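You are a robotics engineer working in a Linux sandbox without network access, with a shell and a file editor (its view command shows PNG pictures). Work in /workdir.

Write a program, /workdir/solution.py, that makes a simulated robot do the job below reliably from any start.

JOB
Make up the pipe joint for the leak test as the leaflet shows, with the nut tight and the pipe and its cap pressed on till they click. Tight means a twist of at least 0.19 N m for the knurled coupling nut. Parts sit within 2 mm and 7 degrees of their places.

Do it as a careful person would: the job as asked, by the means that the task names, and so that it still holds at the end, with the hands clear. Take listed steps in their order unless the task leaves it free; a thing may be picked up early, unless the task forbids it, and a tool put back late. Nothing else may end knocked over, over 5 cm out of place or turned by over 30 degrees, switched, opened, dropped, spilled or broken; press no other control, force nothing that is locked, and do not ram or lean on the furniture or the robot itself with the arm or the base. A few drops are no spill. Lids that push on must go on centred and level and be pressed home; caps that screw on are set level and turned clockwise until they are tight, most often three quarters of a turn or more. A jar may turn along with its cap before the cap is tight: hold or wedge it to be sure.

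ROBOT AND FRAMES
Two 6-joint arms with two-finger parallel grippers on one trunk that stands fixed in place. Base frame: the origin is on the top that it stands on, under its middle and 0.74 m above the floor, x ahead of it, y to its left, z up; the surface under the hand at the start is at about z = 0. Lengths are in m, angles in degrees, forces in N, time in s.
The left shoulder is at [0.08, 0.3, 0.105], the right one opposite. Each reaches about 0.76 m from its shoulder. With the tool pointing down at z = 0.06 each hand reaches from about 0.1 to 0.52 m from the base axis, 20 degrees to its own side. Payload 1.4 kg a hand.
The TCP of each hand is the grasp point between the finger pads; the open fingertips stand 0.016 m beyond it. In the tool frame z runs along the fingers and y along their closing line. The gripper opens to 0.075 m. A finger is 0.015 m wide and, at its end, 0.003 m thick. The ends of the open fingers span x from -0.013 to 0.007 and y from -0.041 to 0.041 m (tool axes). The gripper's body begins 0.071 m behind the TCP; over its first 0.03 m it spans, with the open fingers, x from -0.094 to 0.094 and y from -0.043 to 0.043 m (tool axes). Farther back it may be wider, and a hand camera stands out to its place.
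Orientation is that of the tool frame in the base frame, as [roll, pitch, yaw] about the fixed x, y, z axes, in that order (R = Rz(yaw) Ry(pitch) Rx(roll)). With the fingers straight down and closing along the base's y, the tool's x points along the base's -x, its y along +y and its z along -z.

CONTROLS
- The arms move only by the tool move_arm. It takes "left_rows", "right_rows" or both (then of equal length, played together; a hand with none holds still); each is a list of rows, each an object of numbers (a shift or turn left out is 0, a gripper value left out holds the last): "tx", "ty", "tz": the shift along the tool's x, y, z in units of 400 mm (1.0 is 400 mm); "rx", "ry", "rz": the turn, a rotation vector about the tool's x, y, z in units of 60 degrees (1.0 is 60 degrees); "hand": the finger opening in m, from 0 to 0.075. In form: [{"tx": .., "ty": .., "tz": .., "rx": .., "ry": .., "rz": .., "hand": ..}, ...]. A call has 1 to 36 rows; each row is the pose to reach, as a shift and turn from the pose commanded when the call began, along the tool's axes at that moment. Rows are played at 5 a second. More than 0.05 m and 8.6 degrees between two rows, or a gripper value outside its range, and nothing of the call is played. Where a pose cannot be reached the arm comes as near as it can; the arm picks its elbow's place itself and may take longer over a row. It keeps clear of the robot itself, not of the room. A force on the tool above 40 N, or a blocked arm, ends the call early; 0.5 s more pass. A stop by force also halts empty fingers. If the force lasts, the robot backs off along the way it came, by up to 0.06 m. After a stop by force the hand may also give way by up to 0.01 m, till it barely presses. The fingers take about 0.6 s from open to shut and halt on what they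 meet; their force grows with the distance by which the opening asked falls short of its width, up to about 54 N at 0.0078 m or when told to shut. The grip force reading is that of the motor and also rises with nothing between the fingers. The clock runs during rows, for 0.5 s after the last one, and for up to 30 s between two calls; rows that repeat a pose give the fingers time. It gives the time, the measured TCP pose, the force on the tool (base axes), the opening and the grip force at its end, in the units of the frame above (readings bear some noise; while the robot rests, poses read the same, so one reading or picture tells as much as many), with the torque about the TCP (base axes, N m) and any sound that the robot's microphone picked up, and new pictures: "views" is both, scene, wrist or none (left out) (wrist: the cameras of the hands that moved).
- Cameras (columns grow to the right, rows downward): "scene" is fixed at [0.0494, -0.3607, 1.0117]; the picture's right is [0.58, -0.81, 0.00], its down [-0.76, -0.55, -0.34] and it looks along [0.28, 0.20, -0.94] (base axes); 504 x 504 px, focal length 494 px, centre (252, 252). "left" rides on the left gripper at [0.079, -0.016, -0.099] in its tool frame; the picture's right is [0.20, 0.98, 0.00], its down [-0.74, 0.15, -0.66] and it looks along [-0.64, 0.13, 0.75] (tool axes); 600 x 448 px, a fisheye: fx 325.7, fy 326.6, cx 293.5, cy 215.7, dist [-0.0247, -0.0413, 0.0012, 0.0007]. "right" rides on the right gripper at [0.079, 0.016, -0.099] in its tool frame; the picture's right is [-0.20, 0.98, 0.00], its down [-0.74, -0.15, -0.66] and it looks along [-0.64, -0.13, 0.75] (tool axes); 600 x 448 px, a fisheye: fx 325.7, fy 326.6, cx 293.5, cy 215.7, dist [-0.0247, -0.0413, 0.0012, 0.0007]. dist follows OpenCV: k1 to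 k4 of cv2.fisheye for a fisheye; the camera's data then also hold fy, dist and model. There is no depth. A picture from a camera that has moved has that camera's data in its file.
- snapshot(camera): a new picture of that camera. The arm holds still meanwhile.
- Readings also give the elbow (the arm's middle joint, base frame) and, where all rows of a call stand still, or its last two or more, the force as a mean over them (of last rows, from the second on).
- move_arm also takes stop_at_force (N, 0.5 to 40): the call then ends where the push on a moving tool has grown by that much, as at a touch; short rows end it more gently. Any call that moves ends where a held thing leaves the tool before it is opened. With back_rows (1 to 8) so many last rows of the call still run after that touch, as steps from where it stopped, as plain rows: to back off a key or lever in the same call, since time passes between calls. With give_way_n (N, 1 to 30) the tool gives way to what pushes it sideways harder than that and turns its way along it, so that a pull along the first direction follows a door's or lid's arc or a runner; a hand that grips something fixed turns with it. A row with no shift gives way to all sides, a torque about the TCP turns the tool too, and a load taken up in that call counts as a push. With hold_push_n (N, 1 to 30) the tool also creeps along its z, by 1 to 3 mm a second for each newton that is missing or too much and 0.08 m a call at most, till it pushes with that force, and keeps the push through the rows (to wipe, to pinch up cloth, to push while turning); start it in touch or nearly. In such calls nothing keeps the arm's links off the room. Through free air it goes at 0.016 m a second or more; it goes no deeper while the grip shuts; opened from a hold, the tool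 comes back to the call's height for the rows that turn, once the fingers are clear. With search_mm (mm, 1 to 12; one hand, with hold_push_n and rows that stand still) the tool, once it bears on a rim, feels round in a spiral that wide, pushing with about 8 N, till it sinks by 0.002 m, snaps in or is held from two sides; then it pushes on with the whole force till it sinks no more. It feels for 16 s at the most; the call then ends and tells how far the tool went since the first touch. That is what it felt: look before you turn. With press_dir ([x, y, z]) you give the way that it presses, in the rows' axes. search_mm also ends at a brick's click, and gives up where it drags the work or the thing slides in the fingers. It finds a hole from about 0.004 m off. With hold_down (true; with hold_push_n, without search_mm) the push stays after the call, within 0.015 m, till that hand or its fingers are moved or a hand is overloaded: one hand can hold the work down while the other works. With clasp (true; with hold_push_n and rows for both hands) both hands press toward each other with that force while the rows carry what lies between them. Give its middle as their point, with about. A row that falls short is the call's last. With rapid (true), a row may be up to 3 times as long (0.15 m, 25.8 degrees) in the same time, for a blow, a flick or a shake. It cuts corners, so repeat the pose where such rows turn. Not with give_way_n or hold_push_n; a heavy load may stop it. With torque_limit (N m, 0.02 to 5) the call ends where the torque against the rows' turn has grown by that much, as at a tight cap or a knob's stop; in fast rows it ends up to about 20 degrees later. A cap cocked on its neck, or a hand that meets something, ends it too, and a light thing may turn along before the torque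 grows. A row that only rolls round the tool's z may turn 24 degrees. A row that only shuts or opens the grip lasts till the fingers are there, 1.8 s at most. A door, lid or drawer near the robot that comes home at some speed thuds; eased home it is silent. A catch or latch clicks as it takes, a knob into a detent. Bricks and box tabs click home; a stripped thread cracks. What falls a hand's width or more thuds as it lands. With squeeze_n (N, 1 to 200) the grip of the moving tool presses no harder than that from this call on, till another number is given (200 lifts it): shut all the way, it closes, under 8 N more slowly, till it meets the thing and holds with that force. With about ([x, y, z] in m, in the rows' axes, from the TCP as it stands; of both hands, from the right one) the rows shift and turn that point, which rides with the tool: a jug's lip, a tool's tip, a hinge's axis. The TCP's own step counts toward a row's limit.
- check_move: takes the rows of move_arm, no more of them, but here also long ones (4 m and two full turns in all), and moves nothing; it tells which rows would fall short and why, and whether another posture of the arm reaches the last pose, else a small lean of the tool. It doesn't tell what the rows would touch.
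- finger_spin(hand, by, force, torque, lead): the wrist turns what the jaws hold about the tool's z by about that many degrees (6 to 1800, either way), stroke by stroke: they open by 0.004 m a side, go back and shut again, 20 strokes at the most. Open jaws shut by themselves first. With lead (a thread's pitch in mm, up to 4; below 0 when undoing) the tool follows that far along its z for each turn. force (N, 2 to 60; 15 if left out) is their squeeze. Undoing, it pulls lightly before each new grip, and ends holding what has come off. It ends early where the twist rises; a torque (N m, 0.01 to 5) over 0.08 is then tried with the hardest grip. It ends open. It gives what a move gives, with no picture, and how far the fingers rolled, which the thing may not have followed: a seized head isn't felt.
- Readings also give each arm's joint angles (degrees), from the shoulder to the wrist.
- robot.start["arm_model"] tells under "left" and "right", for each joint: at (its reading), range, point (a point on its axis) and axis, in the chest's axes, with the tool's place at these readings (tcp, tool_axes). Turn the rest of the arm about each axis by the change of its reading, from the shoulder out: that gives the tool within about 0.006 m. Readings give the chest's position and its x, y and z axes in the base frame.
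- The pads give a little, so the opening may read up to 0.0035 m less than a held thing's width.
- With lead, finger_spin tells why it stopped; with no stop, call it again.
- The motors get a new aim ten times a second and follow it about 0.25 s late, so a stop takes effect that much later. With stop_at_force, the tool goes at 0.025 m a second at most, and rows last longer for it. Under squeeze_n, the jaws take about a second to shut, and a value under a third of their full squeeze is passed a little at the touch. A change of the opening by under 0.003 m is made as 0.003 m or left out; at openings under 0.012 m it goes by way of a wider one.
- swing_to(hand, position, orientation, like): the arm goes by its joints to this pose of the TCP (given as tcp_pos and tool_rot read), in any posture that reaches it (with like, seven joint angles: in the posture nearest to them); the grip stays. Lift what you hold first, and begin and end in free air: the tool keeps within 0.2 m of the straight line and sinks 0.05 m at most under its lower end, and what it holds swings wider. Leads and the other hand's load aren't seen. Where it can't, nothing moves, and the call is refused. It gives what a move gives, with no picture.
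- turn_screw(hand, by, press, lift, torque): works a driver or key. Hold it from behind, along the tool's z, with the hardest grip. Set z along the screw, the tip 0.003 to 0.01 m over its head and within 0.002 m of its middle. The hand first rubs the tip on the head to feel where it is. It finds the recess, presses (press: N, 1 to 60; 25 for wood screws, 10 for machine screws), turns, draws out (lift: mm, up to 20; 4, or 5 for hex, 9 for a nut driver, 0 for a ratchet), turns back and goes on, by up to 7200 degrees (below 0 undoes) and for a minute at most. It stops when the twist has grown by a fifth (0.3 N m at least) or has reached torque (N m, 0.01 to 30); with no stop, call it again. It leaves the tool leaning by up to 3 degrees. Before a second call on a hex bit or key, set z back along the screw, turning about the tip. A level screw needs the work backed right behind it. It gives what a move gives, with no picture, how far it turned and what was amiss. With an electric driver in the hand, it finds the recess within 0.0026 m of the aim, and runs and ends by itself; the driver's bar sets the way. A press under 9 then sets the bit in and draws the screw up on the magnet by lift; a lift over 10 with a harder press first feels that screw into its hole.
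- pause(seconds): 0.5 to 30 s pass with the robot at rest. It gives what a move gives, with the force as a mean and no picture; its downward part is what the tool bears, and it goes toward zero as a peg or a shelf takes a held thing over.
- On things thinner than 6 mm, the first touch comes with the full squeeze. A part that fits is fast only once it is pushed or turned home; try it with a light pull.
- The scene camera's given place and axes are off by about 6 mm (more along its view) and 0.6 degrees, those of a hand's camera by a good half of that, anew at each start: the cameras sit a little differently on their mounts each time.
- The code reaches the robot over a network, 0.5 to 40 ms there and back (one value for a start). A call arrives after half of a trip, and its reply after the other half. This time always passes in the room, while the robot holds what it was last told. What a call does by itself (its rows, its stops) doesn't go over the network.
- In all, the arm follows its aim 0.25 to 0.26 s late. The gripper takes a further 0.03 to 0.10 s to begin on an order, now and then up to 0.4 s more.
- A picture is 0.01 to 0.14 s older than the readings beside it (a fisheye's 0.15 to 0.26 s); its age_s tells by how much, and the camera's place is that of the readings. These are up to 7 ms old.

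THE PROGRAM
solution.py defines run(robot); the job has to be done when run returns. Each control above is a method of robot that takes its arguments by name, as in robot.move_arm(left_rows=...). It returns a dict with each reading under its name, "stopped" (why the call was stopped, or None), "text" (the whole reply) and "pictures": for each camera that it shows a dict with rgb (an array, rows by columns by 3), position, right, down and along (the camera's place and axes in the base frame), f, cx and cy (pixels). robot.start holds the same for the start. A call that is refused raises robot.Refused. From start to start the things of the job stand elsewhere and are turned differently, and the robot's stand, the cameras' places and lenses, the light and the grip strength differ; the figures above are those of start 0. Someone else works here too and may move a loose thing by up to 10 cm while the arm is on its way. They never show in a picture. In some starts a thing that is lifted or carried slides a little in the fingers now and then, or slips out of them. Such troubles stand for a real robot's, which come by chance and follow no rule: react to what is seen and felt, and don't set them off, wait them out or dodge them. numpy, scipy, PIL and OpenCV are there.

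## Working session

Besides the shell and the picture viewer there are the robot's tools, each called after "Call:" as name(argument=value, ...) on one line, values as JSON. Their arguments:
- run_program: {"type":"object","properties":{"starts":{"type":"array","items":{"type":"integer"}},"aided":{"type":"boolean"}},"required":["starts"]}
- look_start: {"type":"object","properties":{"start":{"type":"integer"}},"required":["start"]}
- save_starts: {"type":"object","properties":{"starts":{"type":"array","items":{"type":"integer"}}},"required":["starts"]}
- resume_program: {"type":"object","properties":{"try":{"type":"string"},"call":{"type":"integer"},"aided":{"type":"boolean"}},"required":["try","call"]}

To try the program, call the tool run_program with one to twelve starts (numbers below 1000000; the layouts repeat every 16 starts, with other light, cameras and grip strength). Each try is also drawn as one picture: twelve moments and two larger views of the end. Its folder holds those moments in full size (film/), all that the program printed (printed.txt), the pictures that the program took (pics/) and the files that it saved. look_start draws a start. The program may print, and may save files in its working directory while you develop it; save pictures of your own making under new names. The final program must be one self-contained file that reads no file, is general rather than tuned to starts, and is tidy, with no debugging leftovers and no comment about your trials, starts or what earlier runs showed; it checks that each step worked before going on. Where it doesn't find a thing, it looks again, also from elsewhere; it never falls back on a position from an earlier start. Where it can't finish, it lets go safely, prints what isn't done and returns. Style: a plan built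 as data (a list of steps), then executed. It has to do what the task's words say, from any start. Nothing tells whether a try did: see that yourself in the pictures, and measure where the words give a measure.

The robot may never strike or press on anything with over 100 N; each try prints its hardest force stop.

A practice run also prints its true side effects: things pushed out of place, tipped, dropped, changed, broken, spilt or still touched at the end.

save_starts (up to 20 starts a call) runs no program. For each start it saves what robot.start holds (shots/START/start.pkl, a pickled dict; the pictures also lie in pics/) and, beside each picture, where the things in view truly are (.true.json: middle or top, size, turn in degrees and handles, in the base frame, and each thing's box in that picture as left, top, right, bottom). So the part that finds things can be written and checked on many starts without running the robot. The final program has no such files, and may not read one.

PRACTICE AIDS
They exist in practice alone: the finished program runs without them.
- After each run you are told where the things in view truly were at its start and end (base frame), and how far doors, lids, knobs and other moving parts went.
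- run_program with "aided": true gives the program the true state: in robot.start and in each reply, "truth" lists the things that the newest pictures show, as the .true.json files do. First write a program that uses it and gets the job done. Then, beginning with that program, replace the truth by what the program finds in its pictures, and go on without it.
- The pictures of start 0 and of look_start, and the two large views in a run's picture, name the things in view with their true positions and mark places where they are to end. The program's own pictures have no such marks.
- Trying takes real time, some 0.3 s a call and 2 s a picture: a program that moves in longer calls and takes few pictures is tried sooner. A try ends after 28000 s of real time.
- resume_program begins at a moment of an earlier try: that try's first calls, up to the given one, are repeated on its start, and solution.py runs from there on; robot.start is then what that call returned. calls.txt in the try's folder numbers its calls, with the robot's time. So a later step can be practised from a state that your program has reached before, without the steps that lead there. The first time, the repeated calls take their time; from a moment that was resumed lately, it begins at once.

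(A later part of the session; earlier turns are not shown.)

```bash
cd /workdir; cat src/a_head.py src/b_shapes.py src/c_vision.py
```

```text
import cv2
import numpy as np
from scipy import ndimage
from scipy.spatial.transform import Rotation

MM = 0.001
DEG = np.pi / 180
UP = np.array([0.0, 0.0, 1.0])


# ---------------------------------------------------------------- geometry

def unit(v):
    v = np.asarray(v, float)
    return v / np.maximum(np.linalg.norm(v, axis=-1, keepdims=True), 1e-12)


def turn(vector):
    return cv2.Rodrigues(np.array(vector, float))[0]


def rotvec(R):
    sine = np.array([R[2, 1] - R[1, 2], R[0, 2] - R[2, 0], R[1, 0] - R[0, 1]]) / 2
    size, cosine = np.linalg.norm(sine), (np.trace(R) - 1) / 2
    if cosine < -0.99:
        return Rotation.from_matrix(R).as_rotvec()
    return sine * np.arctan2(size, cosine) / max(size, 1e-12)


def angle_between(a, b):
    return float(np.degrees(np.arccos(np.clip(unit(a) @ unit(b), -1, 1))))


def aligning(a, b):
    """The shortest turn that takes direction a to direction b."""
    return turn(unit(np.cross(a, b)) * np.radians(angle_between(a, b)))


class Pose:
    """A place p and a turn R."""

    def __init__(self, p=(0, 0, 0), R=None):
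        self.p = np.array(p, float)
        self.R = np.eye(3) if R is None else np.array(R, float)

    def __matmul__(self, other):
        return Pose(self.R @ other.p + self.p, self.R @ other.R)

    def __call__(self, points):
        return np.asarray(points, float) @ self.R.T + self.p

    def inv(self):
        return Pose(-self.R.T @ self.p, self.R.T)

    def moved(self, step):
        """Shifted by step[:3] and turned about its own origin by step[3:], in the outer axes."""
        return Pose(self.p + step[:3], turn(step[3:]) @ self.R)

    def shifted(self, shift):
        return Pose(self.p + shift, self.R)

    def minus(self, other):
        return np.concatenate([self.p - other.p, rotvec(self.R @ other.R.T)])

    @property
    def axis(self):
        return self.R[:, 2]


def hinge(point, vector):
    """A turn by a rotation vector about a point."""
    R = turn(vector)
    return Pose(point - R @ point, R)


def lever(arm):
    """Takes a small shift and turn of one point to those of a point that lies arm away on the same body."""
    x, y, z = arm
    matrix = np.eye(6)
    matrix[:3, 3:] = [[0, z, -y], [-z, 0, x], [y, -x, 0]]
    return matrix


def twice(R):
    matrix = np.zeros((6, 6))
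    matrix[:3, :3] = matrix[3:, 3:] = R
    return matrix


def circle(radius, height, count):
    phi = np.linspace(0, 2 * np.pi, count, endpoint=False)
    return np.c_[radius * np.cos(phi), radius * np.sin(phi), np.full(count, height)]


def spread(across, up, tilt, yaw=0.001):
    """Standard deviations, given in mm and degrees, for the six ways that a thing may lie off."""
    return np.r_[np.array([across, across, up]) * MM, np.array([tilt, tilt, yaw]) * DEG]


# ---------------------------------------------------------------- shapes

# Colour channels; each reads higher on its material than on what surrounds it.
LIGHT, DARK, RED, BLUE, BRASS = range(5)
CHANNELS = np.array([[0.30, 0.50, 0.20], [-0.30, -0.50, -0.20], [0.9, -0.6, -0.3],
                     [-0.7, 0.0, 0.7], [0.5, 0.3, -0.8]], np.float32)
GAMMAS = np.array([2.1, 2.1, 1.6, 1.6, 1.6], np.float32)
CONTRAST = np.array([0.03, 0.03, 0.05, 0.05, 0.04])
PLATE_CURVES = 1000
SIGHT = 0.5


class Edges:
    """Edge points, the way along each, the way into its stronger side, its channel and its curve."""
    FIELDS = ("point", "along", "inward", "channel", "curve", "tag")

    def __init__(self, *values):
        for name, value in zip(self.FIELDS, values):
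            setattr(self, name, np.asarray(value))

    def __getitem__(self, keep):
        return Edges(*(getattr(self, name)[keep] for name in self.FIELDS))

    def __len__(self):
        return len(self.point)

    @staticmethod
    def join(parts):
        return Edges(*(np.concatenate([getattr(e, name) for e in parts]) for name in Edges.FIELDS))

    def placed(self, pose):
        return Edges(pose(self.point), self.along @ pose.R.T, self.inward @ pose.R.T,
                     self.channel, self.curve, self.tag)


class Turned:
    """A solid of revolution about z, from a closed profile that runs up its outer wall.

    A corner is (radius, height, marks) in mm. Its marks say what to look for in a picture:
    o  its circle where that is an outline,     h  the same, as the lit rim of a dark hole,
    c  its circle where it is a crease,         s  the outline of the wall up to the next corner,
    b  its circle as the foot of a brass stud,  n  circle and wall are of brass.
    """

    def __init__(self, channel, corners):
        self.channel = channel
        self.marks = [c[2] for c in corners]
        self.set_profile(np.array([c[:2] for c in corners], float) * MM)

    def set_profile(self, rz):
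        self.rz = rz
        self.run = unit(np.roll(rz, -1, 0) - rz)
        self.normal = np.c_[self.run[:, 1], -self.run[:, 0]]
        self.radius, self.height = rz[:, 0].max(), rz[:, 1].max()

    def edges(self, eye, spacing):
        parts = []
        for i, marks in enumerate(self.marks):
            channel = BRASS if "n" in marks else self.channel
            if set(marks) & set("ohcb"):
                parts.append(self._circle(i, marks, channel, eye, spacing))
            if "s" in marks:
                parts += self._wall(i, channel, eye, spacing)
        found = Edges.join(parts)
        return found[~self.hides(found.point + 0.15 * MM * found.tag[:, 3:], eye)]

    def _circle(self, i, marks, channel, eye, spacing):
        r, z = self.rz[i]
        phi = np.linspace(0, 2 * np.pi, max(12, int(2 * np.pi * r / spacing)), endpoint=False)
        out = np.c_[np.cos(phi), np.sin(phi), 0 * phi]

        def spun(v):
            return v[0] * out + v[1] * UP

        point = spun((r, z))
        view = unit(eye - point)
        before, after = ((spun(self.normal[k]) * view).sum(1) for k in (i - 1, i))
        crease = (before > 0) & (after > 0)
        outline = before * after < 0
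        after_is_lit = self.normal[i, 1] > self.normal[i - 1, 1]
        if "b" in marks:
            keep, use_after, channels = crease, crease, np.full(len(phi), BRASS)
        else:
            keep = (outline & bool(set(marks) & set("oh"))) | (crease & ("c" in marks))
            use_after = np.where(crease, after_is_lit, after > 0)
            channels = np.where(crease | ("h" in marks), LIGHT, channel)
        inward = np.where(use_after[:, None], spun(self.run[i]), -spun(self.run[i - 1]))
        lift = spun(unit(self.normal[i] + self.normal[i - 1]))
        tag = np.c_[np.full(len(phi), i), 0 * phi, phi, lift]
        return Edges(point, np.cross(UP, out), inward, channels, 4 * i + crease, tag)[keep]

    def _wall(self, i, channel, eye, spacing):
        a, b = self.rz[i], self.rz[(i + 1) % len(self.rz)]
        nr, nz = self.normal[i]
        reach = nr * np.hypot(eye[0], eye[1])
        lean = nr * a[0] + nz * (a[1] - eye[2])
        if abs(lean) >= abs(reach):
            return []
        count = max(1, int(np.linalg.norm(b - a) / spacing))
        share = (np.arange(count) + 0.5) / count
        rz = a + share[:, None] * (b - a)
        parts = []
        for side in (0, 1):
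            phi = np.arctan2(eye[1], eye[0]) + (2 * side - 1) * np.arccos(lean / reach)
            out = np.array([np.cos(phi), np.sin(phi), 0])
            one = np.ones((count, 1))
            normal = one * (nr * out + nz * UP)
            parts.append(Edges(rz[:, :1] * out + rz[:, 1:] * UP, one * (self.run[i, 0] * out + self.run[i, 1] * UP),
                               -normal, np.full(count, channel), np.full(count, 4 * i + 2 + side),
                               np.c_[one * i, share, one * phi, normal]))
        return parts

    def hides(self, points, eye):
        """Which of the points have this solid between them and the eye."""
        d = eye - points
        hit = np.zeros(len(points), bool)
        dd, pd, pp = (d[:, :2] ** 2).sum(1), (points[:, :2] * d[:, :2]).sum(1), (points[:, :2] ** 2).sum(1)
        with np.errstate(divide="ignore", invalid="ignore"):
            for (r0, z0), (r1, z1) in zip(self.rz, np.roll(self.rz, -1, 0)):
                if abs(z1 - z0) < 1e-5:
                    s = (z0 - points[:, 2]) / d[:, 2]
                    r2 = pp + s * (2 * pd + s * dd)
                    hit |= (s > 0) & (s < 1) & (r2 >= min(r0, r1) ** 2) & (r2 <= max(r0, r1) ** 2)
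                elif max(r0, r1) > 0:
                    k = (r1 - r0) / (z1 - z0)
                    e, f = r0 + k * (points[:, 2] - z0), k * d[:, 2]
                    a, b = dd - f * f, pd - e * f
                    root = np.sqrt(b * b - a * (pp - e * e))
                    for s in ((root - b) / a, (-root - b) / a):
                        z = points[:, 2] + s * d[:, 2]
                        hit |= (s > 0) & (s < 1) & (z >= min(z0, z1)) & (z <= max(z0, z1))
        return hit


class Plate:
    """A flat box that lies on the table; sizes in mm."""

    def __init__(self, length, width, height, channel):
        self.half = np.array([length, width]) * MM / 2
        self.height, self.channel = height * MM, channel
        self.radius = float(np.linalg.norm(self.half))

    def edges(self, eye, spacing):
        parts = []
        for i, out in enumerate(np.array([[1.0, 0, 0], [0, 1, 0], [-1, 0, 0], [0, -1, 0]])):
            along = np.cross(UP, out)
            depth, span = self.half[i % 2], self.half[1 - i % 2] - 3 * MM
            s = np.linspace(-span, span, max(4, int(span / spacing)))[:, None]
            one = np.ones_like(s)
            facing = (eye @ out - depth) / np.linalg.norm(eye - depth * out)
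            if not -0.02 < facing < 0.12:
                near = facing > 0
                line = (depth + (0 if near else 0.3 * MM)) * out + s * along + self.height * UP
                parts.append(Edges(line, one * along, -one * out, np.full(len(s), LIGHT if near else self.channel),
                                   np.full(len(s), PLATE_CURVES + i), np.c_[one * i, s, one * 0, one * out]))
        return Edges.join(parts)

    def hides(self, points, eye):
        return np.zeros(len(points), bool)


class Stand:
    """The fitting on its plate."""

    def __init__(self, plate, fitting):
        self.plate, self.fitting = plate, fitting
        self.radius, self.height = plate.radius, fitting.height

    def edges(self, eye, spacing):
        plate = self.plate.edges(eye, spacing)
        return Edges.join([plate[~self.fitting.hides(plate.point, eye)], self.fitting.edges(eye, spacing)])

    def hides(self, points, eye):
        return self.fitting.hides(points, eye)


class Fingertips:
    """The outlines of the two wide open fingertips as the hand's own camera sees them; mm in the tool frame."""

    def __init__(self, *outlines):
        parts = []
        for n, corners in enumerate(np.array(o) * MM for o in outlines):
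            for i, (a, b) in enumerate(zip(corners[:-1], corners[1:])):
                count = max(1, int(np.linalg.norm((b - a)[1:]) / MM))
                points = a + (np.arange(count)[:, None] + 0.5) / count * (b - a)
                along = np.tile(unit(b - a), (count, 1))
                parts.append(Edges(points, along, np.cross(points - MOUNT.p, along), np.full(count, DARK),
                                   np.full(count, 10 * n + i), np.zeros((count, 6))))
        self.all = Edges.join(parts)
        self.radius = self.height = 0.04

    def edges(self, eye, spacing):
        return self.all

    def hides(self, points, eye):
        return np.zeros(len(points), bool)


def torus(middle, half_width, half_height, lift):
    a = np.linspace(0, 2 * np.pi, 16, endpoint=False) + np.pi / 16
    return [(middle + half_width * np.cos(t), lift + half_height * np.sin(t), "os") for t in a]


MOUNT = Pose(np.array([79.5, 16.3, -98.2]) * MM, turn([-0.5148, -0.6325, 1.6896]))
FINGER_HULLS = [np.array(h) * MM for h in (
    [(7, 0, 17), (7, 3, 17), (-3, 0, 19), (-13, 0, 14), (-33, 0, -12), (7, 9, -12), (7, 0, -12)],
    [(7, 0, -11), (7, 9, -11), (-33, 0, -11), (-48, 0, -35), (-48, 0, -70), (8, 0, -70), (8, 29, -65), (6, 29, -46)])]
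LEFT_TIP = [(5.6, -43.67, 0.8), (5.6, -40.56, 18.5), (4.6, -37.92, 18.45), (-1.35, -37.5, 18.0),
            (-5.26, -37.5, 17.2), (-9.83, -37.5, 12.8)]
RIGHT_TIP = [(-11.4, 38.8, 23.9), (-1.4, 38.42, 22.5), (4.6, 38.07, 19.85), (5.6, 40.36, 18.8), (5.6, 43.88, -1.3)]
FITTING = Turned(DARK, [(0, 21, ""), (26, 21, ""), (26, 33, ""), (19.3, 33, "s"), (20.1, 68, ""), (21.6, 68, "s"),
                        (21.1, 85, "oc"), (17.8, 84.4, "hc"), (17.5, 66, ""), (13, 66, ""), (13, 40, ""), (0, 40, "")])
SHAPES = {
    "fingertips": Fingertips(LEFT_TIP, RIGHT_TIP),
    "stand": Stand(Plate(127.6, 127.6, 21.7, LIGHT), FITTING),
    "fitting": FITTING,
    "board": Plate(168.9, 188.9, 7.6, DARK),
    "pipe": Turned(BLUE, [(10.5, 0.5, ""), (12.6, 0.5, "os"), (12.6, 119.9, "o"), (10.9, 120.3, "hc")]),
    "seal": Turned(RED, torus(14.9, 1.9, 2.4, 3.0)),
    "thrust ring": Turned(DARK, [(13.1, 0.7, ""), (16.75, 0.7, "os"), (16.85, 11.95, "oc"), (13.1, 11.5, "c")]),
    "grip ring": Turned(LIGHT, [(12.7, 0.3, ""), (17.2, 0.3, "os"), (17.2, 3.4, "os"), (15.35, 13, "o"),
                                (12.7, 13, "hc")]),
    "liner": Turned(BRASS, [(7.2, 0.7, ""), (9.5, 0.7, "os"), (9.85, 25, ""), (12.2, 25, "s"), (12.2, 27, "o"),
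                            (7.2, 27.1, "hc")]),
    "nut": Turned(BLUE, [(21.5, 0.5, ""), (27, 0.5, "os"), (27.2, 33.6, "os"), (19.7, 42, "o"), (13.5, 42, "hc"),
                         (13.5, 38, ""), (21.5, 28, "")]),
    "cap": Turned(DARK, [(13, 0, ""), (19.3, 0, "os"), (19.45, 31.1, "oc"), (16.4, 33.9, "o"), (4.8, 34.2, "bns"),
                         (4.1, 45.4, "on"), (0, 45.4, ""), (0, 28, ""), (13, 28, "")]),
}


# ---------------------------------------------------------------- pictures

class Thing:
    """A shape at a pose: in the base frame, or in the tool frame while it is held.

    It was expected at its first pose, give or take doubt (six standard deviations, about the pivot).
    """

    def __init__(self, kind, pose, doubt=spread(0.001, 0.001, 0.001), held=False, pivot=None):
        self.kind, self.shape, self.held = kind, SHAPES[kind], held
        self.pose = self.expected = pose
        self.firmness = lever((pose.p if pivot is None else pivot) - pose.p) / np.asarray(doubt)[:, None]
        self.match = self.support = 0.0

    def at(self, pose):
        return Thing(self.kind, pose)

    def may_hide(self, other, eye):
        if isinstance(self.shape, (Plate, Fingertips)):
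            return False
        middles = [t.pose(t.shape.height / 2 * UP) - eye for t in (self, other)]
        sizes = [np.hypot(t.shape.radius, t.shape.height / 2) / np.linalg.norm(m) for t, m in zip((self, other), middles)]
        return angle_between(*middles) * DEG < np.arcsin(np.minimum(sizes, 1)).sum()

    def hides(self, points, eye):
        back = self.pose.inv()
        return self.shape.hides(back(points), back(eye))


class View:
    """One picture, its lens and the pose of its camera (x right, y down, z along the view)."""

    def __init__(self, picture):
        self.rgb = np.asarray(picture["rgb"])
        axes = np.array([picture["right"], picture["down"], picture["along"]], float).T
        self.pose = Pose(picture["position"], Rotation.from_matrix(axes).as_matrix())
        self.focal = np.array([picture["f"], picture.get("fy", picture["f"])], float)
        self.centre = np.array([picture["cx"], picture["cy"]], float)
        self.dist = np.array(picture["dist"], float) if picture.get("model") == "fisheye" else None
        self.size = np.array(self.rgb.shape[1::-1])
        v, u = np.indices(self.rgb.shape[:2])
        self.rim = (np.hypot(u - self.centre[0], v - self.centre[1]) > 285).astype(np.uint8)
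        self.hand, self.blind = np.zeros_like(self.rim), self.rim
        self.maps, self._gradients = self._channel_maps(), {}

    def _channel_maps(self):
        """The picture, white-balanced and levelled on its bright greys, in each colour channel."""
        rgb = self.rgb.astype(np.float32)
        sample = rgb[::4, ::4].reshape(-1, 3)
        sample = sample[sample.max(1) < 250]
        level = sample.mean(1)
        white = np.median(sample[level >= np.percentile(level, 65)], 0)
        self.colour = (rgb / white * (white.mean() / max(white.mean(), 150.0))).astype(np.float32)
        return np.stack([self.colour ** g @ w for w, g in zip(CHANNELS, GAMMAS)], -1)

    def _bend(self, theta):
        t2, k = theta * theta, self.dist
        return 1 + t2 * (k[0] + t2 * (k[1] + t2 * (k[2] + t2 * k[3])))

    def pixels(self, local):
        if self.dist is None:
            return local[..., :2] / np.maximum(local[..., 2:], 1e-6) * self.focal + self.centre
        r = np.maximum(np.hypot(local[..., 0], local[..., 1]), 1e-12)
        theta = np.minimum(np.arctan2(r, local[..., 2]), 1.4)
        return local[..., :2] * (theta * self._bend(theta) / r)[..., None] * self.focal + self.centre

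    def project(self, points):
        return self.pixels((np.asarray(points, float) - self.pose.p) @ self.pose.R)

    def rays(self, uv):
        m = (np.asarray(uv, float) - self.centre) / self.focal
        if self.dist is None:
            return unit(np.concatenate([m, np.ones_like(m[..., :1])], -1)) @ self.pose.R.T
        d = np.maximum(np.linalg.norm(m, axis=-1, keepdims=True), 1e-12)
        theta = d
        for _ in range(10):
            theta = np.minimum(d / self._bend(theta), 1.4)
        return np.concatenate([m * np.sin(theta) / d, np.cos(theta)], -1) @ self.pose.R.T

    def on_level(self, uv, z):
        rays = self.rays(uv)
        return self.pose.p + rays * (z - self.pose.p[2]) / np.minimum(rays[..., 2:], -1e-3)

    def blind_to_hand(self, opening, mount):
        """Marks the pixels that the gripper covers."""
        self.hand = np.zeros_like(self.rim)
        for side in (-1, 1):
            for hull in FINGER_HULLS:
                corners = (hull + [0, opening / 2, 0]) * [1, side, 1]
                pixels = np.round(self.pixels(mount.inv()(corners))).astype(np.int32)
                cv2.fillConvexPoly(self.hand, cv2.convexHull(pixels), 1)
        self.hand[int(self.centre[1]) + 120:] = 1
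        self.hand = cv2.dilate(self.hand, np.ones((13, 13), np.uint8))
        self.blind = self.rim | self.hand

    def shows(self, uv, margin=3):
        inside = ((uv >= margin) & (uv <= self.size - 1 - margin)).all(-1)
        at = np.clip(np.round(uv), 0, self.size - 1).astype(int)
        return inside & (self.blind[at[..., 1], at[..., 0]] == 0)

    def read(self, uv, channel):
        """Interpolated values at uv (points, samples, 2), each point in its own channel."""
        x = np.clip(uv[..., 0], 0, self.size[0] - 1.001)
        y = np.clip(uv[..., 1], 0, self.size[1] - 1.001)
        i, j = x.astype(int), y.astype(int)
        x, y, c, m = x - i, y - j, channel[:, None], self.maps
        return (m[j, i, c] * (1 - x) + m[j, i + 1, c] * x) * (1 - y) + (m[j + 1, i, c] * (1 - x) + m[j + 1, i + 1, c] * x) * y

    def tone(self, pose, radius, height):
        """The brightness of the darker part of a circle about a pose's axis."""
        uv = self.project(pose(circle(radius, height, 48)))
        uv = np.round(uv[self.shows(uv)]).astype(int)
        return float(np.percentile(self.colour[uv[:, 1], uv[:, 0]].mean(1), 30)) if len(uv) else 1.0

    def outline(self, thing, others=(), spacing_px=3.0):
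        """The edges of a thing that the camera can see, their pixels and their inward normals."""
        eye = self.pose.p
        spacing = spacing_px * np.linalg.norm(thing.pose.p - eye) / self.focal[0]
        edges = thing.shape.edges(thing.pose.inv()(eye), spacing).placed(thing.pose)
        uv = self.project(edges.point)
        keep = self.shows(uv)
        edges, uv = edges[keep], uv[keep]
        along = unit(self.project(edges.point + 1e-4 * edges.along) - uv)
        normal = np.c_[-along[:, 1], along[:, 0]]
        normal *= np.sign(((self.project(edges.point + 1e-4 * edges.inward) - uv) * normal).sum(1))[:, None]
        keep = np.ones(len(uv), bool)
        for other in others:
            if other is not thing and len(uv) and other.may_hide(thing, eye):
                keep &= ~other.hides(edges.point + 0.3 * MM * unit(eye - edges.point), eye)
        return edges[keep], uv[keep], normal[keep]

    def slopes(self, edges, uv, normal, reach):
        """How steeply each point's channel rises along its normal, pooled with its neighbours on the curve."""
        offsets = np.arange(-reach - 2, reach + 2.01, 0.5)
        line = uv[:, None] + offsets[:, None] * normal[:, None]
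        side = np.c_[-normal[:, 1], normal[:, 0]][:, None]
        values = sum(self.read(line + k * side, edges.channel) for k in (-1, 0, 1)) / 3
        slope = 2 * ndimage.gaussian_filter1d(values, 1.6, axis=1, order=1, mode="nearest")
        gamma = GAMMAS[edges.channel]
        light = self.read(line[:, ::2], np.full(len(uv), LIGHT)).mean(1) ** (1 / GAMMAS[LIGHT])
        slope *= self.shows(line, 1) / (gamma * np.maximum(light, 0.15) ** (gamma - 1))[:, None]
        joined = ((np.diff(edges.curve) == 0) & (np.linalg.norm(np.diff(uv, axis=0), axis=1) < 15))[:, None]
        pooled, count = slope.copy(), np.ones((len(uv), 1))
        pooled[1:] += 0.6 * joined * slope[:-1]
        pooled[:-1] += 0.6 * joined * slope[1:]
        count[1:] += 0.6 * joined
        count[:-1] += 0.6 * joined
        return offsets[3:-3], (pooled / count)[:, 3:-3]

    def find_edges(self, edges, uv, normal, reach):
        """For each point, how far along its normal the real edge lies, and how well that shows (0 to 1)."""
        offsets, slope = self.slopes(edges, uv, normal, reach)
        left, mid, right = slope[:, :-2], slope[:, 1:-1], slope[:, 2:]
        peaks = np.where((mid >= left) & (mid > right) & (mid > 0), mid, 0)
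        best = np.argmax(peaks * np.exp(-0.5 * (offsets[1:-1] / (0.7 * reach)) ** 2), 1)
        rows = np.arange(len(uv))
        a, b, c = left[rows, best], mid[rows, best], right[rows, best]
        shift = offsets[1:-1][best] + 0.25 * np.clip((a - c) / np.minimum(a - 2 * b + c, -1e-9), -1, 1)
        return shift, np.clip((peaks[rows, best] - 0.003) / 0.02, 0, 1)

    def shift_rates(self, points, normal):
        """Pixels along the normal for each metre that a point moves along x, y and z."""
        uv = self.project(points)
        return np.stack([((self.project(points + 1e-5 * e) - uv) * normal).sum(1) / 1e-5 for e in np.eye(3)], 1)

    def sight(self, thing, others, reach, held=False):
        """Measures a thing against its edges: (pose in the camera's frame, firmness, firmness times the shift seen).

        Sets the thing's match (the share of its visible outline that lies on an edge) and support (in points).
        """
        self.blind = self.rim if held else self.rim | self.hand
        edges, uv, normal = self.outline(thing, others)
        thing.match = thing.support = 0.0
        if len(uv) < 10:
            return None
        shift, weight = self.find_edges(edges, uv, normal, reach)
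        rates = self.shift_rates(edges.point, normal)
        J = np.c_[rates @ self.pose.R, np.cross(edges.point - thing.pose.p, rates) @ self.pose.R]
        curves, index = np.unique(edges.curve, return_inverse=True)
        member = np.eye(len(curves))[index]
        scale = np.linalg.norm(rates, axis=1) @ member / member.sum(0)
        bias = np.hypot(0.2, scale * np.where(curves >= PLATE_CURVES, 0.35 * MM, 0.1 * MM))
        J = np.c_[J, member]
        loose = reach / scale.mean() * np.r_[np.ones(3), np.full(3, 1 / max(thing.shape.radius, thing.shape.height))]
        prior = np.diag(np.r_[loose, bias] ** -2.0)
        step = np.zeros(J.shape[1])
        for _ in range(4):
            w = weight / (1 + ((shift - J @ step) / (reach / 3)) ** 2) / (0.35 * reach) ** 2
            H, g = J.T @ (J * w[:, None]), J.T @ (w * shift)
            step = np.linalg.solve(H + prior, g)
        thing.support = float((np.minimum(2 * weight, 1) * (np.abs(shift) < 1.2)).sum())
        thing.match = thing.support / len(uv)
        gain = np.linalg.solve((H + prior)[6:, 6:], np.c_[H[6:, :6], g[6:]])
        values, vectors = np.linalg.eigh(H[:6, :6] - H[:6, 6:] @ gain[:, :6])
        root = np.sqrt(np.maximum(values, 1e-6))
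        target = vectors.T @ (g[:6] - H[:6, 6:] @ gain[:, 6]) / root * (values > 1e-3)
        return self.pose.inv() @ thing.pose, root[:, None] * vectors.T, target

    def gradients(self, blur):
        """Each channel's slope along the columns and rows, blurred and taken against the light there."""
        if blur not in self._gradients:
            maps = cv2.GaussianBlur(self.maps, (0, 0), blur)
            light = np.maximum(maps[..., LIGHT:LIGHT + 1], 1e-6) ** (1 / GAMMAS[LIGHT])
            level = GAMMAS * np.maximum(light, 0.15) ** (GAMMAS - 1) / (blur * (1 - (self.rim | self.hand))[..., None] + 1e-9)
            self._gradients[blur] = [np.gradient(maps, axis=axis) / level for axis in (1, 0)]
        return self._gradients[blur]

    def scan(self, kind, middle, radius, height, yaws=(0,), blur=1.5, others=(), count=4):
        """The upright poses within radius of middle whose outlines follow the picture's edges best."""
        self.blind = self.rim | self.hand
        along_u, along_v = self.gradients(blur)
        cell, found = 0.04, []
        cells = cell * np.arange(-np.ceil(radius / cell - 0.5), np.ceil(radius / cell - 0.5) + 0.5)
        for x, y in ((x, y) for x in cells for y in cells if np.hypot(x, y) < radius + 0.7 * cell):
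            place = np.array([middle[0] + x, middle[1] + y, height])
            distance = np.linalg.norm(place - self.pose.p)
            if distance > SIGHT or not self.shows(self.project(place), -40):
                continue
            steps = np.linspace(-cell / 2, cell / 2, int(cell * self.focal[0] / distance / blur) + 2)
            shifts = np.stack(np.meshgrid(steps, steps), -1).reshape(-1, 2)
            for yaw in yaws:
                pose = Pose(place, turn(yaw * UP))
                edges, uv, normal = self.outline(Thing(kind, pose), others, 2 + 2 * blur)
                if len(uv) < 8:
                    continue
                rates = np.stack([(self.project(edges.point + MM * e) - uv) / MM for e in np.eye(3)[:2]])
                at = np.clip(np.round(uv + np.tensordot(shifts, rates, 1)), 0, self.size - 1).astype(int)
                where = at[..., 1], at[..., 0], edges.channel
                slope = along_u[where] * normal[:, 0] + along_v[where] * normal[:, 1]
                score = np.clip(slope / CONTRAST[edges.channel], -0.5, 1).sum(1) / (len(uv) + 12)
                found.append((score.max(), pose.shifted(np.r_[shifts[score.argmax()], 0])))
        best = []
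        for _, pose in sorted(found, key=lambda f: -f[0]):
            if len(best) < count and all(np.linalg.norm(pose.minus(b) * [1, 1, 1, 0, 0, 0.03]) > 0.008 for b in best):
                best.append(pose)
        return best

    def dark_plate(self, plate, middle, radius):
        """The pose near middle at which a plate best covers what is dark, with light table around it."""
        self.blind = self.rim | self.hand
        cell = 0.005
        steps = cell * np.arange(-round(radius / cell), round(radius / cell) + 1)
        ground = np.stack(np.meshgrid(steps + middle[0], steps + middle[1], plate.height), -1)[:, :, 0]
        uv = self.project(ground)
        at = np.clip(np.round(uv), 0, self.size - 1).astype(int)
        light = cv2.blur(self.colour.mean(2), (3, 3))[at[..., 1], at[..., 0]]
        shown = self.shows(uv) & (np.linalg.norm(ground - self.pose.p, axis=-1) < SIGHT)
        dark = shown * np.clip((0.78 - light / np.percentile(np.r_[light[shown], 1], 70)) / 0.08, -1, 1)
        patch = np.stack(np.meshgrid(*[cell * np.arange(-32, 33)] * 2), -1)
        scores = []
        for R in (turn(yaw * DEG * UP) for yaw in range(0, 180, 4)):
            outside = (np.abs(patch @ R[:2, :2]) - plate.half).max(-1)
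            kernel = (outside < 0) - 2.0 * ((outside > 0) & (outside < 0.025))
            score = cv2.filter2D(dark, -1, kernel, borderType=cv2.BORDER_CONSTANT)
            scores.append((score.max(), Pose(ground.reshape(-1, 3)[score.argmax()] * [1, 1, 0], R)))
        return max(scores, key=lambda entry: entry[0])[1]

    def refine(self, thing, reaches, others=()):
        """Draws one thing onto the edges with the camera held fixed."""
        for reach in reaches:
            sighting = self.sight(thing, others, reach, thing.held)
            if sighting is None:
                return
            A = np.vstack([sighting[1] @ twice(self.pose.R.T), thing.firmness])
            b = np.r_[sighting[2], thing.firmness @ thing.expected.minus(thing.pose)]
            thing.pose = thing.pose.moved(np.linalg.lstsq(A, b, rcond=None)[0])
```

```bash
cd /workdir; cat src/d_belief.py src/e_hand.py
```

```text
# ---------------------------------------------------------------- where the hand and the things truly are

JOINTS = [0, 1, 3, 4, 5, 6]
# What lies between the readings and the truth: each joint's offset, its sag under gravity (per N m)
# and its play; the base's shift and lean; the camera's shift and turn on its mount.
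ERROR_MEAN = np.r_[np.zeros(6), np.array([0, 0.1, 0.07, 0.4, 0.2, 0]) * DEG,
                   np.array([-0.15, -0.06, -0.06, -0.08, -0.08, -0.08]) * DEG,
                   np.array([0, 0, -5]) * MM, np.array([0, -0.8, 0]) * DEG, np.zeros(6)]
ERROR_DOUBT = np.r_[np.array([0.001, 1.2, 1.2, 4, 3, 4]) * DEG, np.array([0.001, 0.1, 0.1, 0.4, 0.3, 0.001]) * DEG,
                    np.full(6, 0.12 * DEG), spread(0.001, 5, 0.5), spread(3, 3, 0.35, 0.35)]
ERRORS = len(ERROR_MEAN)
SLACK = spread(0.5, 0.5, 0.15, 0.15)


class Chain:
    """The arm's six joints as its model gives them."""

    def __init__(self, model, chest):
        self.at, self.range = (np.radians(model[key])[JOINTS] for key in ("at", "range"))
        self.points = np.array(model["point"])[JOINTS] + chest
        self.axes = unit(np.array(model["axis"])[JOINTS])
        self.tool = Pose(np.array(model["tcp"]) + chest, Rotation.from_matrix(np.array(model["tool_axes"]).T).as_matrix())

    def frames(self, q):
        """A point on each joint's axis, the axes, and the tool."""
        link, points, axes = Pose(), [], []
        for point, axis, angle in zip(self.points, self.axes, q - self.at):
            points.append(link(point))
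            axes.append(link.R @ axis)
            link = link @ hinge(point, axis * angle)
        return np.array(points), np.array(axes), link @ self.tool

    def solve(self, goal, q, margin=2 * DEG):
        """Joint angles near q that put the tool at goal, and by how much (m) they miss."""
        weight = np.r_[1, 1, 1, 0.15, 0.15, 0.15]
        low, high = self.range[:, 0] + margin, self.range[:, 1] - margin
        for _ in range(30):
            points, axes, tool = self.frames(q)
            miss = goal.minus(tool) * weight
            if np.linalg.norm(miss) < 1e-5:
                break
            rates = joint_rates(points, axes, tool.p) * weight[:, None]
            step = np.linalg.solve(rates.T @ rates + 1e-5 * np.eye(6), rates.T @ miss)
            q = np.clip(q + step / max(1, np.abs(step).max() / 0.4), low, high)
        return q, float(np.linalg.norm(miss))


def joint_rates(points, axes, at):
    return np.hstack([np.cross(axes, at - points), axes]).T


class Posture:
    """The arm at joint angles q, with the tool as it is read and the side of its play that each joint leans on."""

    def __init__(self, chain, q, lean, tool=None):
        self.q, self.lean = q, lean
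        self.points, self.axes, modelled = chain.frames(q)
        self.tool = tool or modelled
        p = self.points
        centres = np.array([p[0], (p[1] + p[2]) / 2, (p[2] + p[3]) / 2, p[4], p[5], modelled([-0.04, 0, -0.09])])
        weights = -9.81 * np.array([0, 1.5, 1.0, 0.45, 0.4, 0.6])[:, None] * UP
        gravity = [np.cross(centres[i:] - p[i], weights[i:]).sum(0) @ self.axes[i] for i in range(6)]
        self.bends = np.hstack([np.eye(6), np.diag(gravity), np.diag(lean)])

    def error(self, errors):
        """Takes the tool as it is read to where it truly is."""
        total = Pose(errors[18:21], turn(errors[21:24]))
        for point, axis, angle in zip(self.points, self.axes, self.bends @ errors[:18]):
            total = total @ hinge(point, axis * angle)
        return total


class Shot:
    """What one picture told: for each thing, its pose in the camera's frame and how firmly that is known."""

    def __init__(self, posture, slack_doubt):
        self.posture, self.slack_doubt = posture, slack_doubt
        self.slack = np.zeros(6)
        self.sightings = {}


class Belief:
    """A least-squares fit of the arm's errors and the things' poses to all pictures so far."""

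    def __init__(self, mount):
        self.given_mount = mount
        self.errors = ERROR_MEAN.copy()
        self.shots, self.things = [], []
        self.covariance, self.slot = np.diag(ERROR_DOUBT ** 2), {}

    @property
    def mount(self):
        return self.given_mount.moved(self.errors[24:])

    def tool_of(self, shot):
        return (shot.posture.error(self.errors) @ shot.posture.tool).moved(shot.slack)

    def doubt(self, thing):
        i = self.slot.get(thing)
        return np.full(6, np.inf) if i is None else np.sqrt(np.diag(self.covariance)[i:i + 6])

    def _terms(self, shot, robust):
        """The shot's rows of the fit: the columns they use, their rates (slack last) and their misses."""
        tool, posture = self.tool_of(shot), shot.posture
        camera = tool @ self.mount
        rates = np.zeros((6, ERRORS + 6))
        rates[:, :18] = joint_rates(posture.points, posture.axes, posture.tool(self.mount.p)) @ posture.bends
        rates[:, 18:24] = lever(camera.p)
        rates[:, 24:ERRORS] = twice(tool.R)
        rates[:, ERRORS:] = lever(camera.p - tool.p)
        in_hand = np.zeros_like(rates)
        in_hand[:, 24:ERRORS] = np.eye(6)
        things = [thing for thing in shot.sightings if thing in self.slot]
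        A, b = np.zeros((6 * len(things) + 6, ERRORS + 6 * len(things) + 6)), []
        for k, thing in enumerate(things):
            seen, firmness, target = shot.sightings[thing]
            eye, eye_rates = (self.mount, in_hand) if thing.held else (camera, rates)
            miss = target - firmness @ (eye.inv() @ thing.pose).minus(seen)
            weight = (1 + miss @ miss / 16) ** -0.5 if robust else 1
            own = weight * firmness @ twice(eye.R.T)
            through_eye = -own @ lever(thing.pose.p - eye.p) @ eye_rates
            rows = slice(6 * k, 6 * k + 6)
            A[rows, :ERRORS], A[rows, -6:] = through_eye[:, :ERRORS], through_eye[:, ERRORS:]
            A[rows, ERRORS + 6 * k:ERRORS + 6 * k + 6] = own
            b.append(weight * miss)
        A[-6:, -6:] = np.diag(1 / shot.slack_doubt)
        columns = np.concatenate([np.arange(ERRORS)] + [self.slot[thing] + np.arange(6) for thing in things])
        return columns, A, np.concatenate(b + [-shot.slack / shot.slack_doubt])

    def _add(self, H, g, shot, robust):
        """Adds the shot to the normal equations with its slack eliminated; returns how to get that back."""
        columns, A, b = self._terms(shot, robust)
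        N, n = A.T @ A, A.T @ b
        gain = np.linalg.solve(N[-6:, -6:], np.c_[N[-6:, :-6], n[-6:]])
        H[np.ix_(columns, columns)] += N[:-6, :-6] - N[:-6, -6:] @ gain[:, :-1]
        g[columns] += n[:-6] - N[:-6, -6:] @ gain[:, -1]
        return lambda step: gain[:, -1] - gain[:, :-1] @ step[columns]

    def _past(self):
        self.slot = {thing: ERRORS + 6 * k for k, thing in enumerate(self.things)}
        size = ERRORS + 6 * len(self.things)
        H, g = np.zeros((size, size)), np.zeros(size)
        H[:ERRORS, :ERRORS] = np.diag(ERROR_DOUBT ** -2.0)
        g[:ERRORS] = (ERROR_MEAN - self.errors) / ERROR_DOUBT ** 2
        for thing, i in self.slot.items():
            block = thing.firmness.T @ thing.firmness
            H[i:i + 6, i:i + 6] = block
            g[i:i + 6] = block @ thing.expected.minus(thing.pose)
        return H, g, [(shot, self._add(H, g, shot, True)) for shot in self.shots]

    def _step(self, step):
        self.errors = self.errors + step[:ERRORS]
        for thing, i in self.slot.items():
            thing.pose = thing.pose.moved(step[i:i + 6])

    def settle(self, rounds=1):
        for _ in range(rounds):
            H, g, slacks = self._past()
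            self.covariance = np.linalg.inv(H)
            step = self.covariance @ g
            self._step(step)
            for shot, slack_step in slacks:
                shot.slack = shot.slack + slack_step(step)

    def in_view(self, shot, view, things):
        """Sets the view's camera, and returns a stand-in for each thing at its place in the base frame."""
        tool = self.tool_of(shot)
        view.pose = tool @ self.mount
        return {thing: thing.at(tool @ thing.pose if thing.held else thing.pose) for thing in things}

    def fit(self, shot, view, things, reaches, hiding=()):
        """Draws the things' outlines onto the picture's edges, seeking these over ever fewer pixels."""
        if shot in self.shots:
            self.shots.remove(shot)
        self.things += [thing for thing in things if thing not in self.things]
        past, pull, _ = self._past()
        for reach in reaches:
            placed = self.in_view(shot, view, list(things) + list(hiding))
            shot.sightings = {}
            for thing in things:
                sighting = view.sight(placed[thing], placed.values(), reach, thing.held)
                thing.match, thing.support = placed[thing].match, placed[thing].support
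                if sighting and (reach > 3 or thing.match > 0.3):
                    shot.sightings[thing] = sighting
            H, g = past.copy(), pull.copy()
            slack_step = self._add(H, g, shot, False)
            step = np.linalg.solve(H, g)
            pull = pull - past @ step
            self._step(step)
            shot.slack = shot.slack + slack_step(step)
        self.shots.append(shot)
        self.settle()
        self.in_view(shot, view, ())

    def forget(self, thing):
        if thing in self.things:
            self.things.remove(thing)
            self.settle()


# ---------------------------------------------------------------- moving the hand

WIDE = 0.075
ROW_SHIFT, ROW_TURN = 0.4, 60 * DEG
# How far each joint trails its command against friction.
FRICTION = np.array([0.25, 0.3, 0.4, 0.4, 0.35, 0.3]) * DEG
STIFFNESS = np.array([80.0, 80, 80, 10, 10, 10])


class Trouble(Exception):
    """A step that did not work."""


def facing(heading, tilt):
    """The tool's turn with the fingers down, leaning outward by tilt along a heading (degrees)."""
    return turn(heading * DEG * UP) @ turn([0, -tilt * DEG, 0]) @ np.diag([-1.0, 1, -1])


def between(a, b, step, turn_step=6 * DEG):
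    """Poses in even steps from a (left out) to b."""
    change = b.minus(a)
    count = int(max(1, np.ceil(np.linalg.norm(change[:3]) / step), np.ceil(np.linalg.norm(change[3:]) / turn_step)))
    return [a.moved(change * k / count) for k in range(1, count + 1)]


class Hand:
    """The right hand, moved in true base coordinates."""

    def __init__(self, robot):
        self.robot = robot
        self.chain = Chain(robot.start["arm_model"]["right"], np.array(robot.start["chest position"]))
        self.q, self.lean, self.sounds = None, np.zeros(6), ""
        self.note(robot.start)
        self.command = self.read
        self.belief = Belief(self.read.inv() @ View(robot.start["pictures"]["right"]).pose)

    def note(self, reply):
        q = np.radians(reply["right_joint angles"])[JOINTS]
        if self.q is not None:
            self.lean = np.clip(self.lean + (q - self.q) / (0.25 * DEG), -1, 1)
        self.q = q
        self.read = Pose(reply["right_tcp_pos"], Rotation.from_euler("xyz", reply["right_tool_rot"], degrees=True).as_matrix())
        self.force, self.torque = np.array(reply["right_ft_force"]), np.array(reply["right_ft_torque"])
        self.opening, self.text = reply["right_opening"], reply.get("text", "")
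        self.stopped = reply.get("stopped") or "out of reach" in self.text
        self.sounds += " ".join(line for line in self.text.splitlines() if line.startswith("heard"))
        self.picture = reply.get("pictures", {}).get("right")

    def call(self, control, **arguments):
        self.note(getattr(self.robot, control)(**arguments))

    def error(self, posture):
        """Takes a read pose to the true one; near the last picture, also by what only that picture showed."""
        error = posture.error(self.belief.errors)
        if not self.belief.shots:
            return error
        last = self.belief.shots[-1]
        nearness = np.exp(-np.sum((posture.tool.minus(last.posture.tool) / np.repeat([0.08, 0.35], 3)) ** 2))
        return (error @ posture.tool).moved(nearness * last.slack) @ posture.tool.inv()

    @property
    def tool(self):
        return self.error(Posture(self.chain, self.q, self.lean, self.read)) @ self.read

    def reading_at(self, goal, q=None, margin=2 * DEG):
        """What the pose will read with the tool truly at goal, the joint angles there, and how far they miss."""
        q = self.q if q is None else q
        read, miss = goal, 0.0
        for _ in range(3):
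            read = self.error(Posture(self.chain, q, self.lean, read)).inv() @ goal
            q, miss = self.chain.solve(read, q, margin)
        return read, q, miss

    def heading_of(self, place):
        return float(np.degrees(np.arctan2(*(place - self.chain.points[0])[1::-1])))

    def play(self, poses, opening=None, **options):
        """Commands a run of read poses, one to a row."""
        for first in range(0, len(poses), 36):
            rows, batch = [], poses[first:first + 36]
            for pose in batch:
                local = self.command.inv() @ pose
                values = np.r_[local.p / ROW_SHIFT, rotvec(local.R) / ROW_TURN]
                rows.append(dict(zip(("tx", "ty", "tz", "rx", "ry", "rz"), values.tolist())))
                if opening is not None:
                    rows[-1]["hand"] = float(np.clip(opening, 0, WIDE))
            self.call("move_arm", right_rows=rows, **options)
            self.command = self.read if self.stopped else batch[-1]
            if self.stopped:
                break

    def path(self, goals, step):
        """Read poses along straight lines through true poses, each as near as the joints allow."""
        poses, q, corner = [], self.q, self.command
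        for goal in goals:
            line = between(corner, self.reading_at(goal, q)[0], step)
            corner = line[-1]
            for pose in line:
                q, miss = self.chain.solve(pose, q)
                poses.append(pose if miss < 0.1 * MM else self.chain.frames(q)[2])
        return poses, q

    def move(self, *goals, step=0.035, rest=1, **options):
        """Goes in straight lines through true poses, and rests for so many rows at the last."""
        poses, _ = self.path(goals, step)
        self.play(poses + poses[-1:] * rest, **options)

    def ease(self, *goals, step=0.003, shake=3.0, steady=(0, 0, 0.01), free=True, **options):
        """Like move, but shakes the joints out of their friction on the way, about a steady point of the tool."""
        poses, q = self.path(goals, step)
        points, axes, tool = self.chain.frames(q)
        patterns = FRICTION * (1 - 2 * np.indices([2] * 6).reshape(6, -1).T)
        quietest = patterns[np.linalg.norm(patterns @ joint_rates(points, axes, tool(steady))[:3].T, axis=1).argmin()]
        twitch = shake * joint_rates(points, axes, tool.p) @ quietest
        sizes = [1] * len(poses) + [1, 0.8, 0.65, 0.5, 0.35, 0.2, 0, 0]
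        poses += poses[-1:] * 8
        self.play([pose.moved(twitch * size * (-1) ** k) for k, (pose, size) in enumerate(zip(poses, sizes))], **options)
        if free and not self.stopped:
            self.command = self.command.moved(0.5 * self.read.minus(self.command))

    def shift(self, shift, **options):
        self.move(self.tool.shifted(shift), **options)

    def loaded(self, rest, force):
        """The command under which the tool stays at the read pose rest and bears down with that force."""
        q, _ = self.chain.solve(rest, self.q, 0)
        points, axes, tool = self.chain.frames(q)
        return self.chain.frames(q - force * joint_rates(points, axes, tool.p)[2] / STIFFNESS)[2]

    def grip(self, opening, rows=4, **options):
        self.play([self.command] * rows, opening, **options)

    def shot(self):
        """A picture from where the hand rests, and a Shot to hold what it shows."""
        picture = self.picture or self.robot.snapshot(camera="right")["pictures"]["right"]
        self.picture = None
        view = View(picture)
        shot = Shot(Posture(self.chain, self.q, self.lean, view.pose @ self.belief.given_mount.inv()), SLACK)
        view.blind_to_hand(self.opening, self.belief.mount)
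        self.belief.in_view(shot, view, ())
        return shot, view
```

```bash
cd /workdir; cat src/f_scene.py
```

```text
# ---------------------------------------------------------------- finding the things

REACHES = (12, 8, 5, 3, 2, 2)
BOARD_TOP = 0.008
RING_SEATS = np.array([[x, y, 0] for x in (-40, 40) for y in (-45, 45)]) * MM
LEAST_MATCH = {"stand": 0.55, "thrust ring": 0.45}


class Scene:
    """The things by name, kept in step with the pictures."""

    def __init__(self, hand):
        self.hand, self.belief = hand, hand.belief
        self.things = {}
        self.fingertips = Thing("fingertips", Pose(), held=True)
        self.shot = self.view = None

    def __getitem__(self, name):
        return self.things[name]

    def __contains__(self, name):
        return name in self.things

    def put(self, name, thing):
        self.drop(name)
        self.things[name] = thing
        return thing

    def drop(self, name):
        """Forgets where a thing is; what earlier pictures of it tell about the arm is kept."""
        thing = self.things.pop(name, None)
        if thing in self.belief.things and sum(thing in shot.sightings for shot in self.belief.shots) < 2:
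            self.belief.things.remove(thing)

    def loosen(self, names, doubt):
        for name in names:
            if name in self and not self[name].held:
                self.put(name, Thing(self[name].kind, self[name].pose, doubt))

    def pose_of(self, name):
        thing = self.things[name]
        return self.hand.tool @ thing.pose if thing.held else thing.pose

    def look(self):
        self.shot, self.view = self.hand.shot()
        self.refit()

    def refit(self, reaches=REACHES):
        things = list(self.things.values()) + [self.fingertips] * (self.hand.opening > WIDE - MM)
        self.belief.fit(self.shot, self.view, things, reaches)

    def sees(self, name):
        """Whether the last picture shows the thing where it is thought to be."""
        return name in self and shows_well(self[name])

    def posts(self, but=None):
        """What stands about, as rows of x, y, radius and top."""
        rows = []
        for name, thing in self.things.items():
            place = thing.pose.p
            if name == but or thing.held:
                continue
            if name == "stand":
                rows += [(*place[:2], FITTING.radius, FITTING.height), (*place[:2], 0.08, thing.shape.plate.height)]
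            elif name == "ring board":
                rows += [(*seat[:2], 0.0155, 0.024) for seat in thing.pose(RING_SEATS)
                         if but not in self or np.linalg.norm((seat - self[but].pose.p)[:2]) > 0.012]
            elif isinstance(thing.shape, Turned):
                rows.append((*place[:2], thing.shape.radius, place[2] + thing.shape.height))
        return np.array(rows).reshape(-1, 4)

    def stand_ins(self, but=None):
        placed = self.belief.in_view(self.shot, self.view, self.things.values())
        return [placed[thing] for name, thing in self.things.items() if name != but]

    def candidates(self, name, kind, middle, radius, height, doubt):
        """Fits of a shape near middle in the last picture, the best first."""
        others, rough = self.stand_ins(but=name), kind in ("stand", "fitting")
        yaws = np.arange(0, 90, 6) * DEG if kind == "stand" else (0,)
        fits = [Thing(kind, pose, doubt)
                for pose in self.view.scan(kind, middle, radius, height, yaws, 4 if rough else 1.5, others)]
        for fit in fits:
            self.view.refine(fit, (14, 10, 7, 5, 3, 2, 2) if rough else (5, 3, 2, 2), others)
        return sorted(fits, key=lambda fit: -fit.support * fit.match / (fit.support + 15))

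    def adopt(self, name, fit, height, doubt):
        """Takes a fit in the last picture for the thing, which stands upright at about that height."""
        upright = Pose(np.r_[fit.pose.p[:2], height], aligning(fit.pose.axis, UP) @ fit.pose.R)
        thing = self.put(name, Thing(fit.kind, upright, doubt))
        self.belief.things.append(thing)
        self.shot.sightings[thing] = self.view.sight(fit, self.stand_ins(but=name), 2)
        self.belief.settle(3)
        self.refit((4, 3, 2, 2))

    def ahead(self):
        """The middle of the stretch of table that the last picture shows."""
        return self.view.on_level(self.view.centre - [0, 50], 0.0)

    def find(self, name):
        """Seeks a thing all over the last picture."""
        self.drop(name)
        if name == "stand":
            self._find_stand()
        elif name.endswith("board"):
            self._find_board(name)
        else:
            self._find_part(name)
        return name in self

    def _find_stand(self):
        for fitting in self.candidates("stand", "fitting", self.ahead(), 0.2, 0, spread(30, 20, 5))[:2]:
            fits = self.candidates("stand", "stand", fitting.pose.p, 0.01, fitting.pose.p[2], spread(30, 20, 5, 10))
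            if fits and shows_well(fits[0], 60):
                return self.adopt("stand", fits[0], 0.0, spread(100, 0.3, 0.1, 20))

    def _find_board(self, name):
        fit = Thing("board", self.view.dark_plate(SHAPES["board"], self.ahead(), 0.25), spread(30, 10, 2, 10))
        self.view.refine(fit, (14, 10, 7, 5, 3, 2, 2), self.stand_ins())
        taken = any(np.linalg.norm(thing.pose.p - fit.pose.p) < 0.13 for thing in self.things.values()
                    if thing.kind in ("board", "stand"))
        if fit.match > 0.8 and fit.support > 50 and not taken:
            self.adopt(name, fit, 0.0, spread(100, 0.3, 0.1, 20))

    def _find_part(self, name):
        others = [thing for thing in self.things.values() if thing.kind != "board" and not thing.held]
        for fit in self.candidates(name, name, self.ahead(), 0.2, 0.012, spread(20, 6, 0.5)):
            taken = any(np.linalg.norm((other.pose.p - fit.pose.p)[:2]) < fit.shape.radius + 0.008 for other in others)
            pale = name == "thrust ring" and self.view.tone(fit.pose, 0.0168, 0.006) > 0.38 * self.view.tone(fit.pose, 0.035, 0)
            if shows_well(fit, 25) and -0.01 < fit.pose.p[2] < 0.032 and not taken and not pale:
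                return self.adopt(name, fit, 0.012, spread(100, 6, 0.3))


def shows_well(thing, support=15):
    return thing.match > LEAST_MATCH.get(thing.kind, 0.65) and thing.support > support
```

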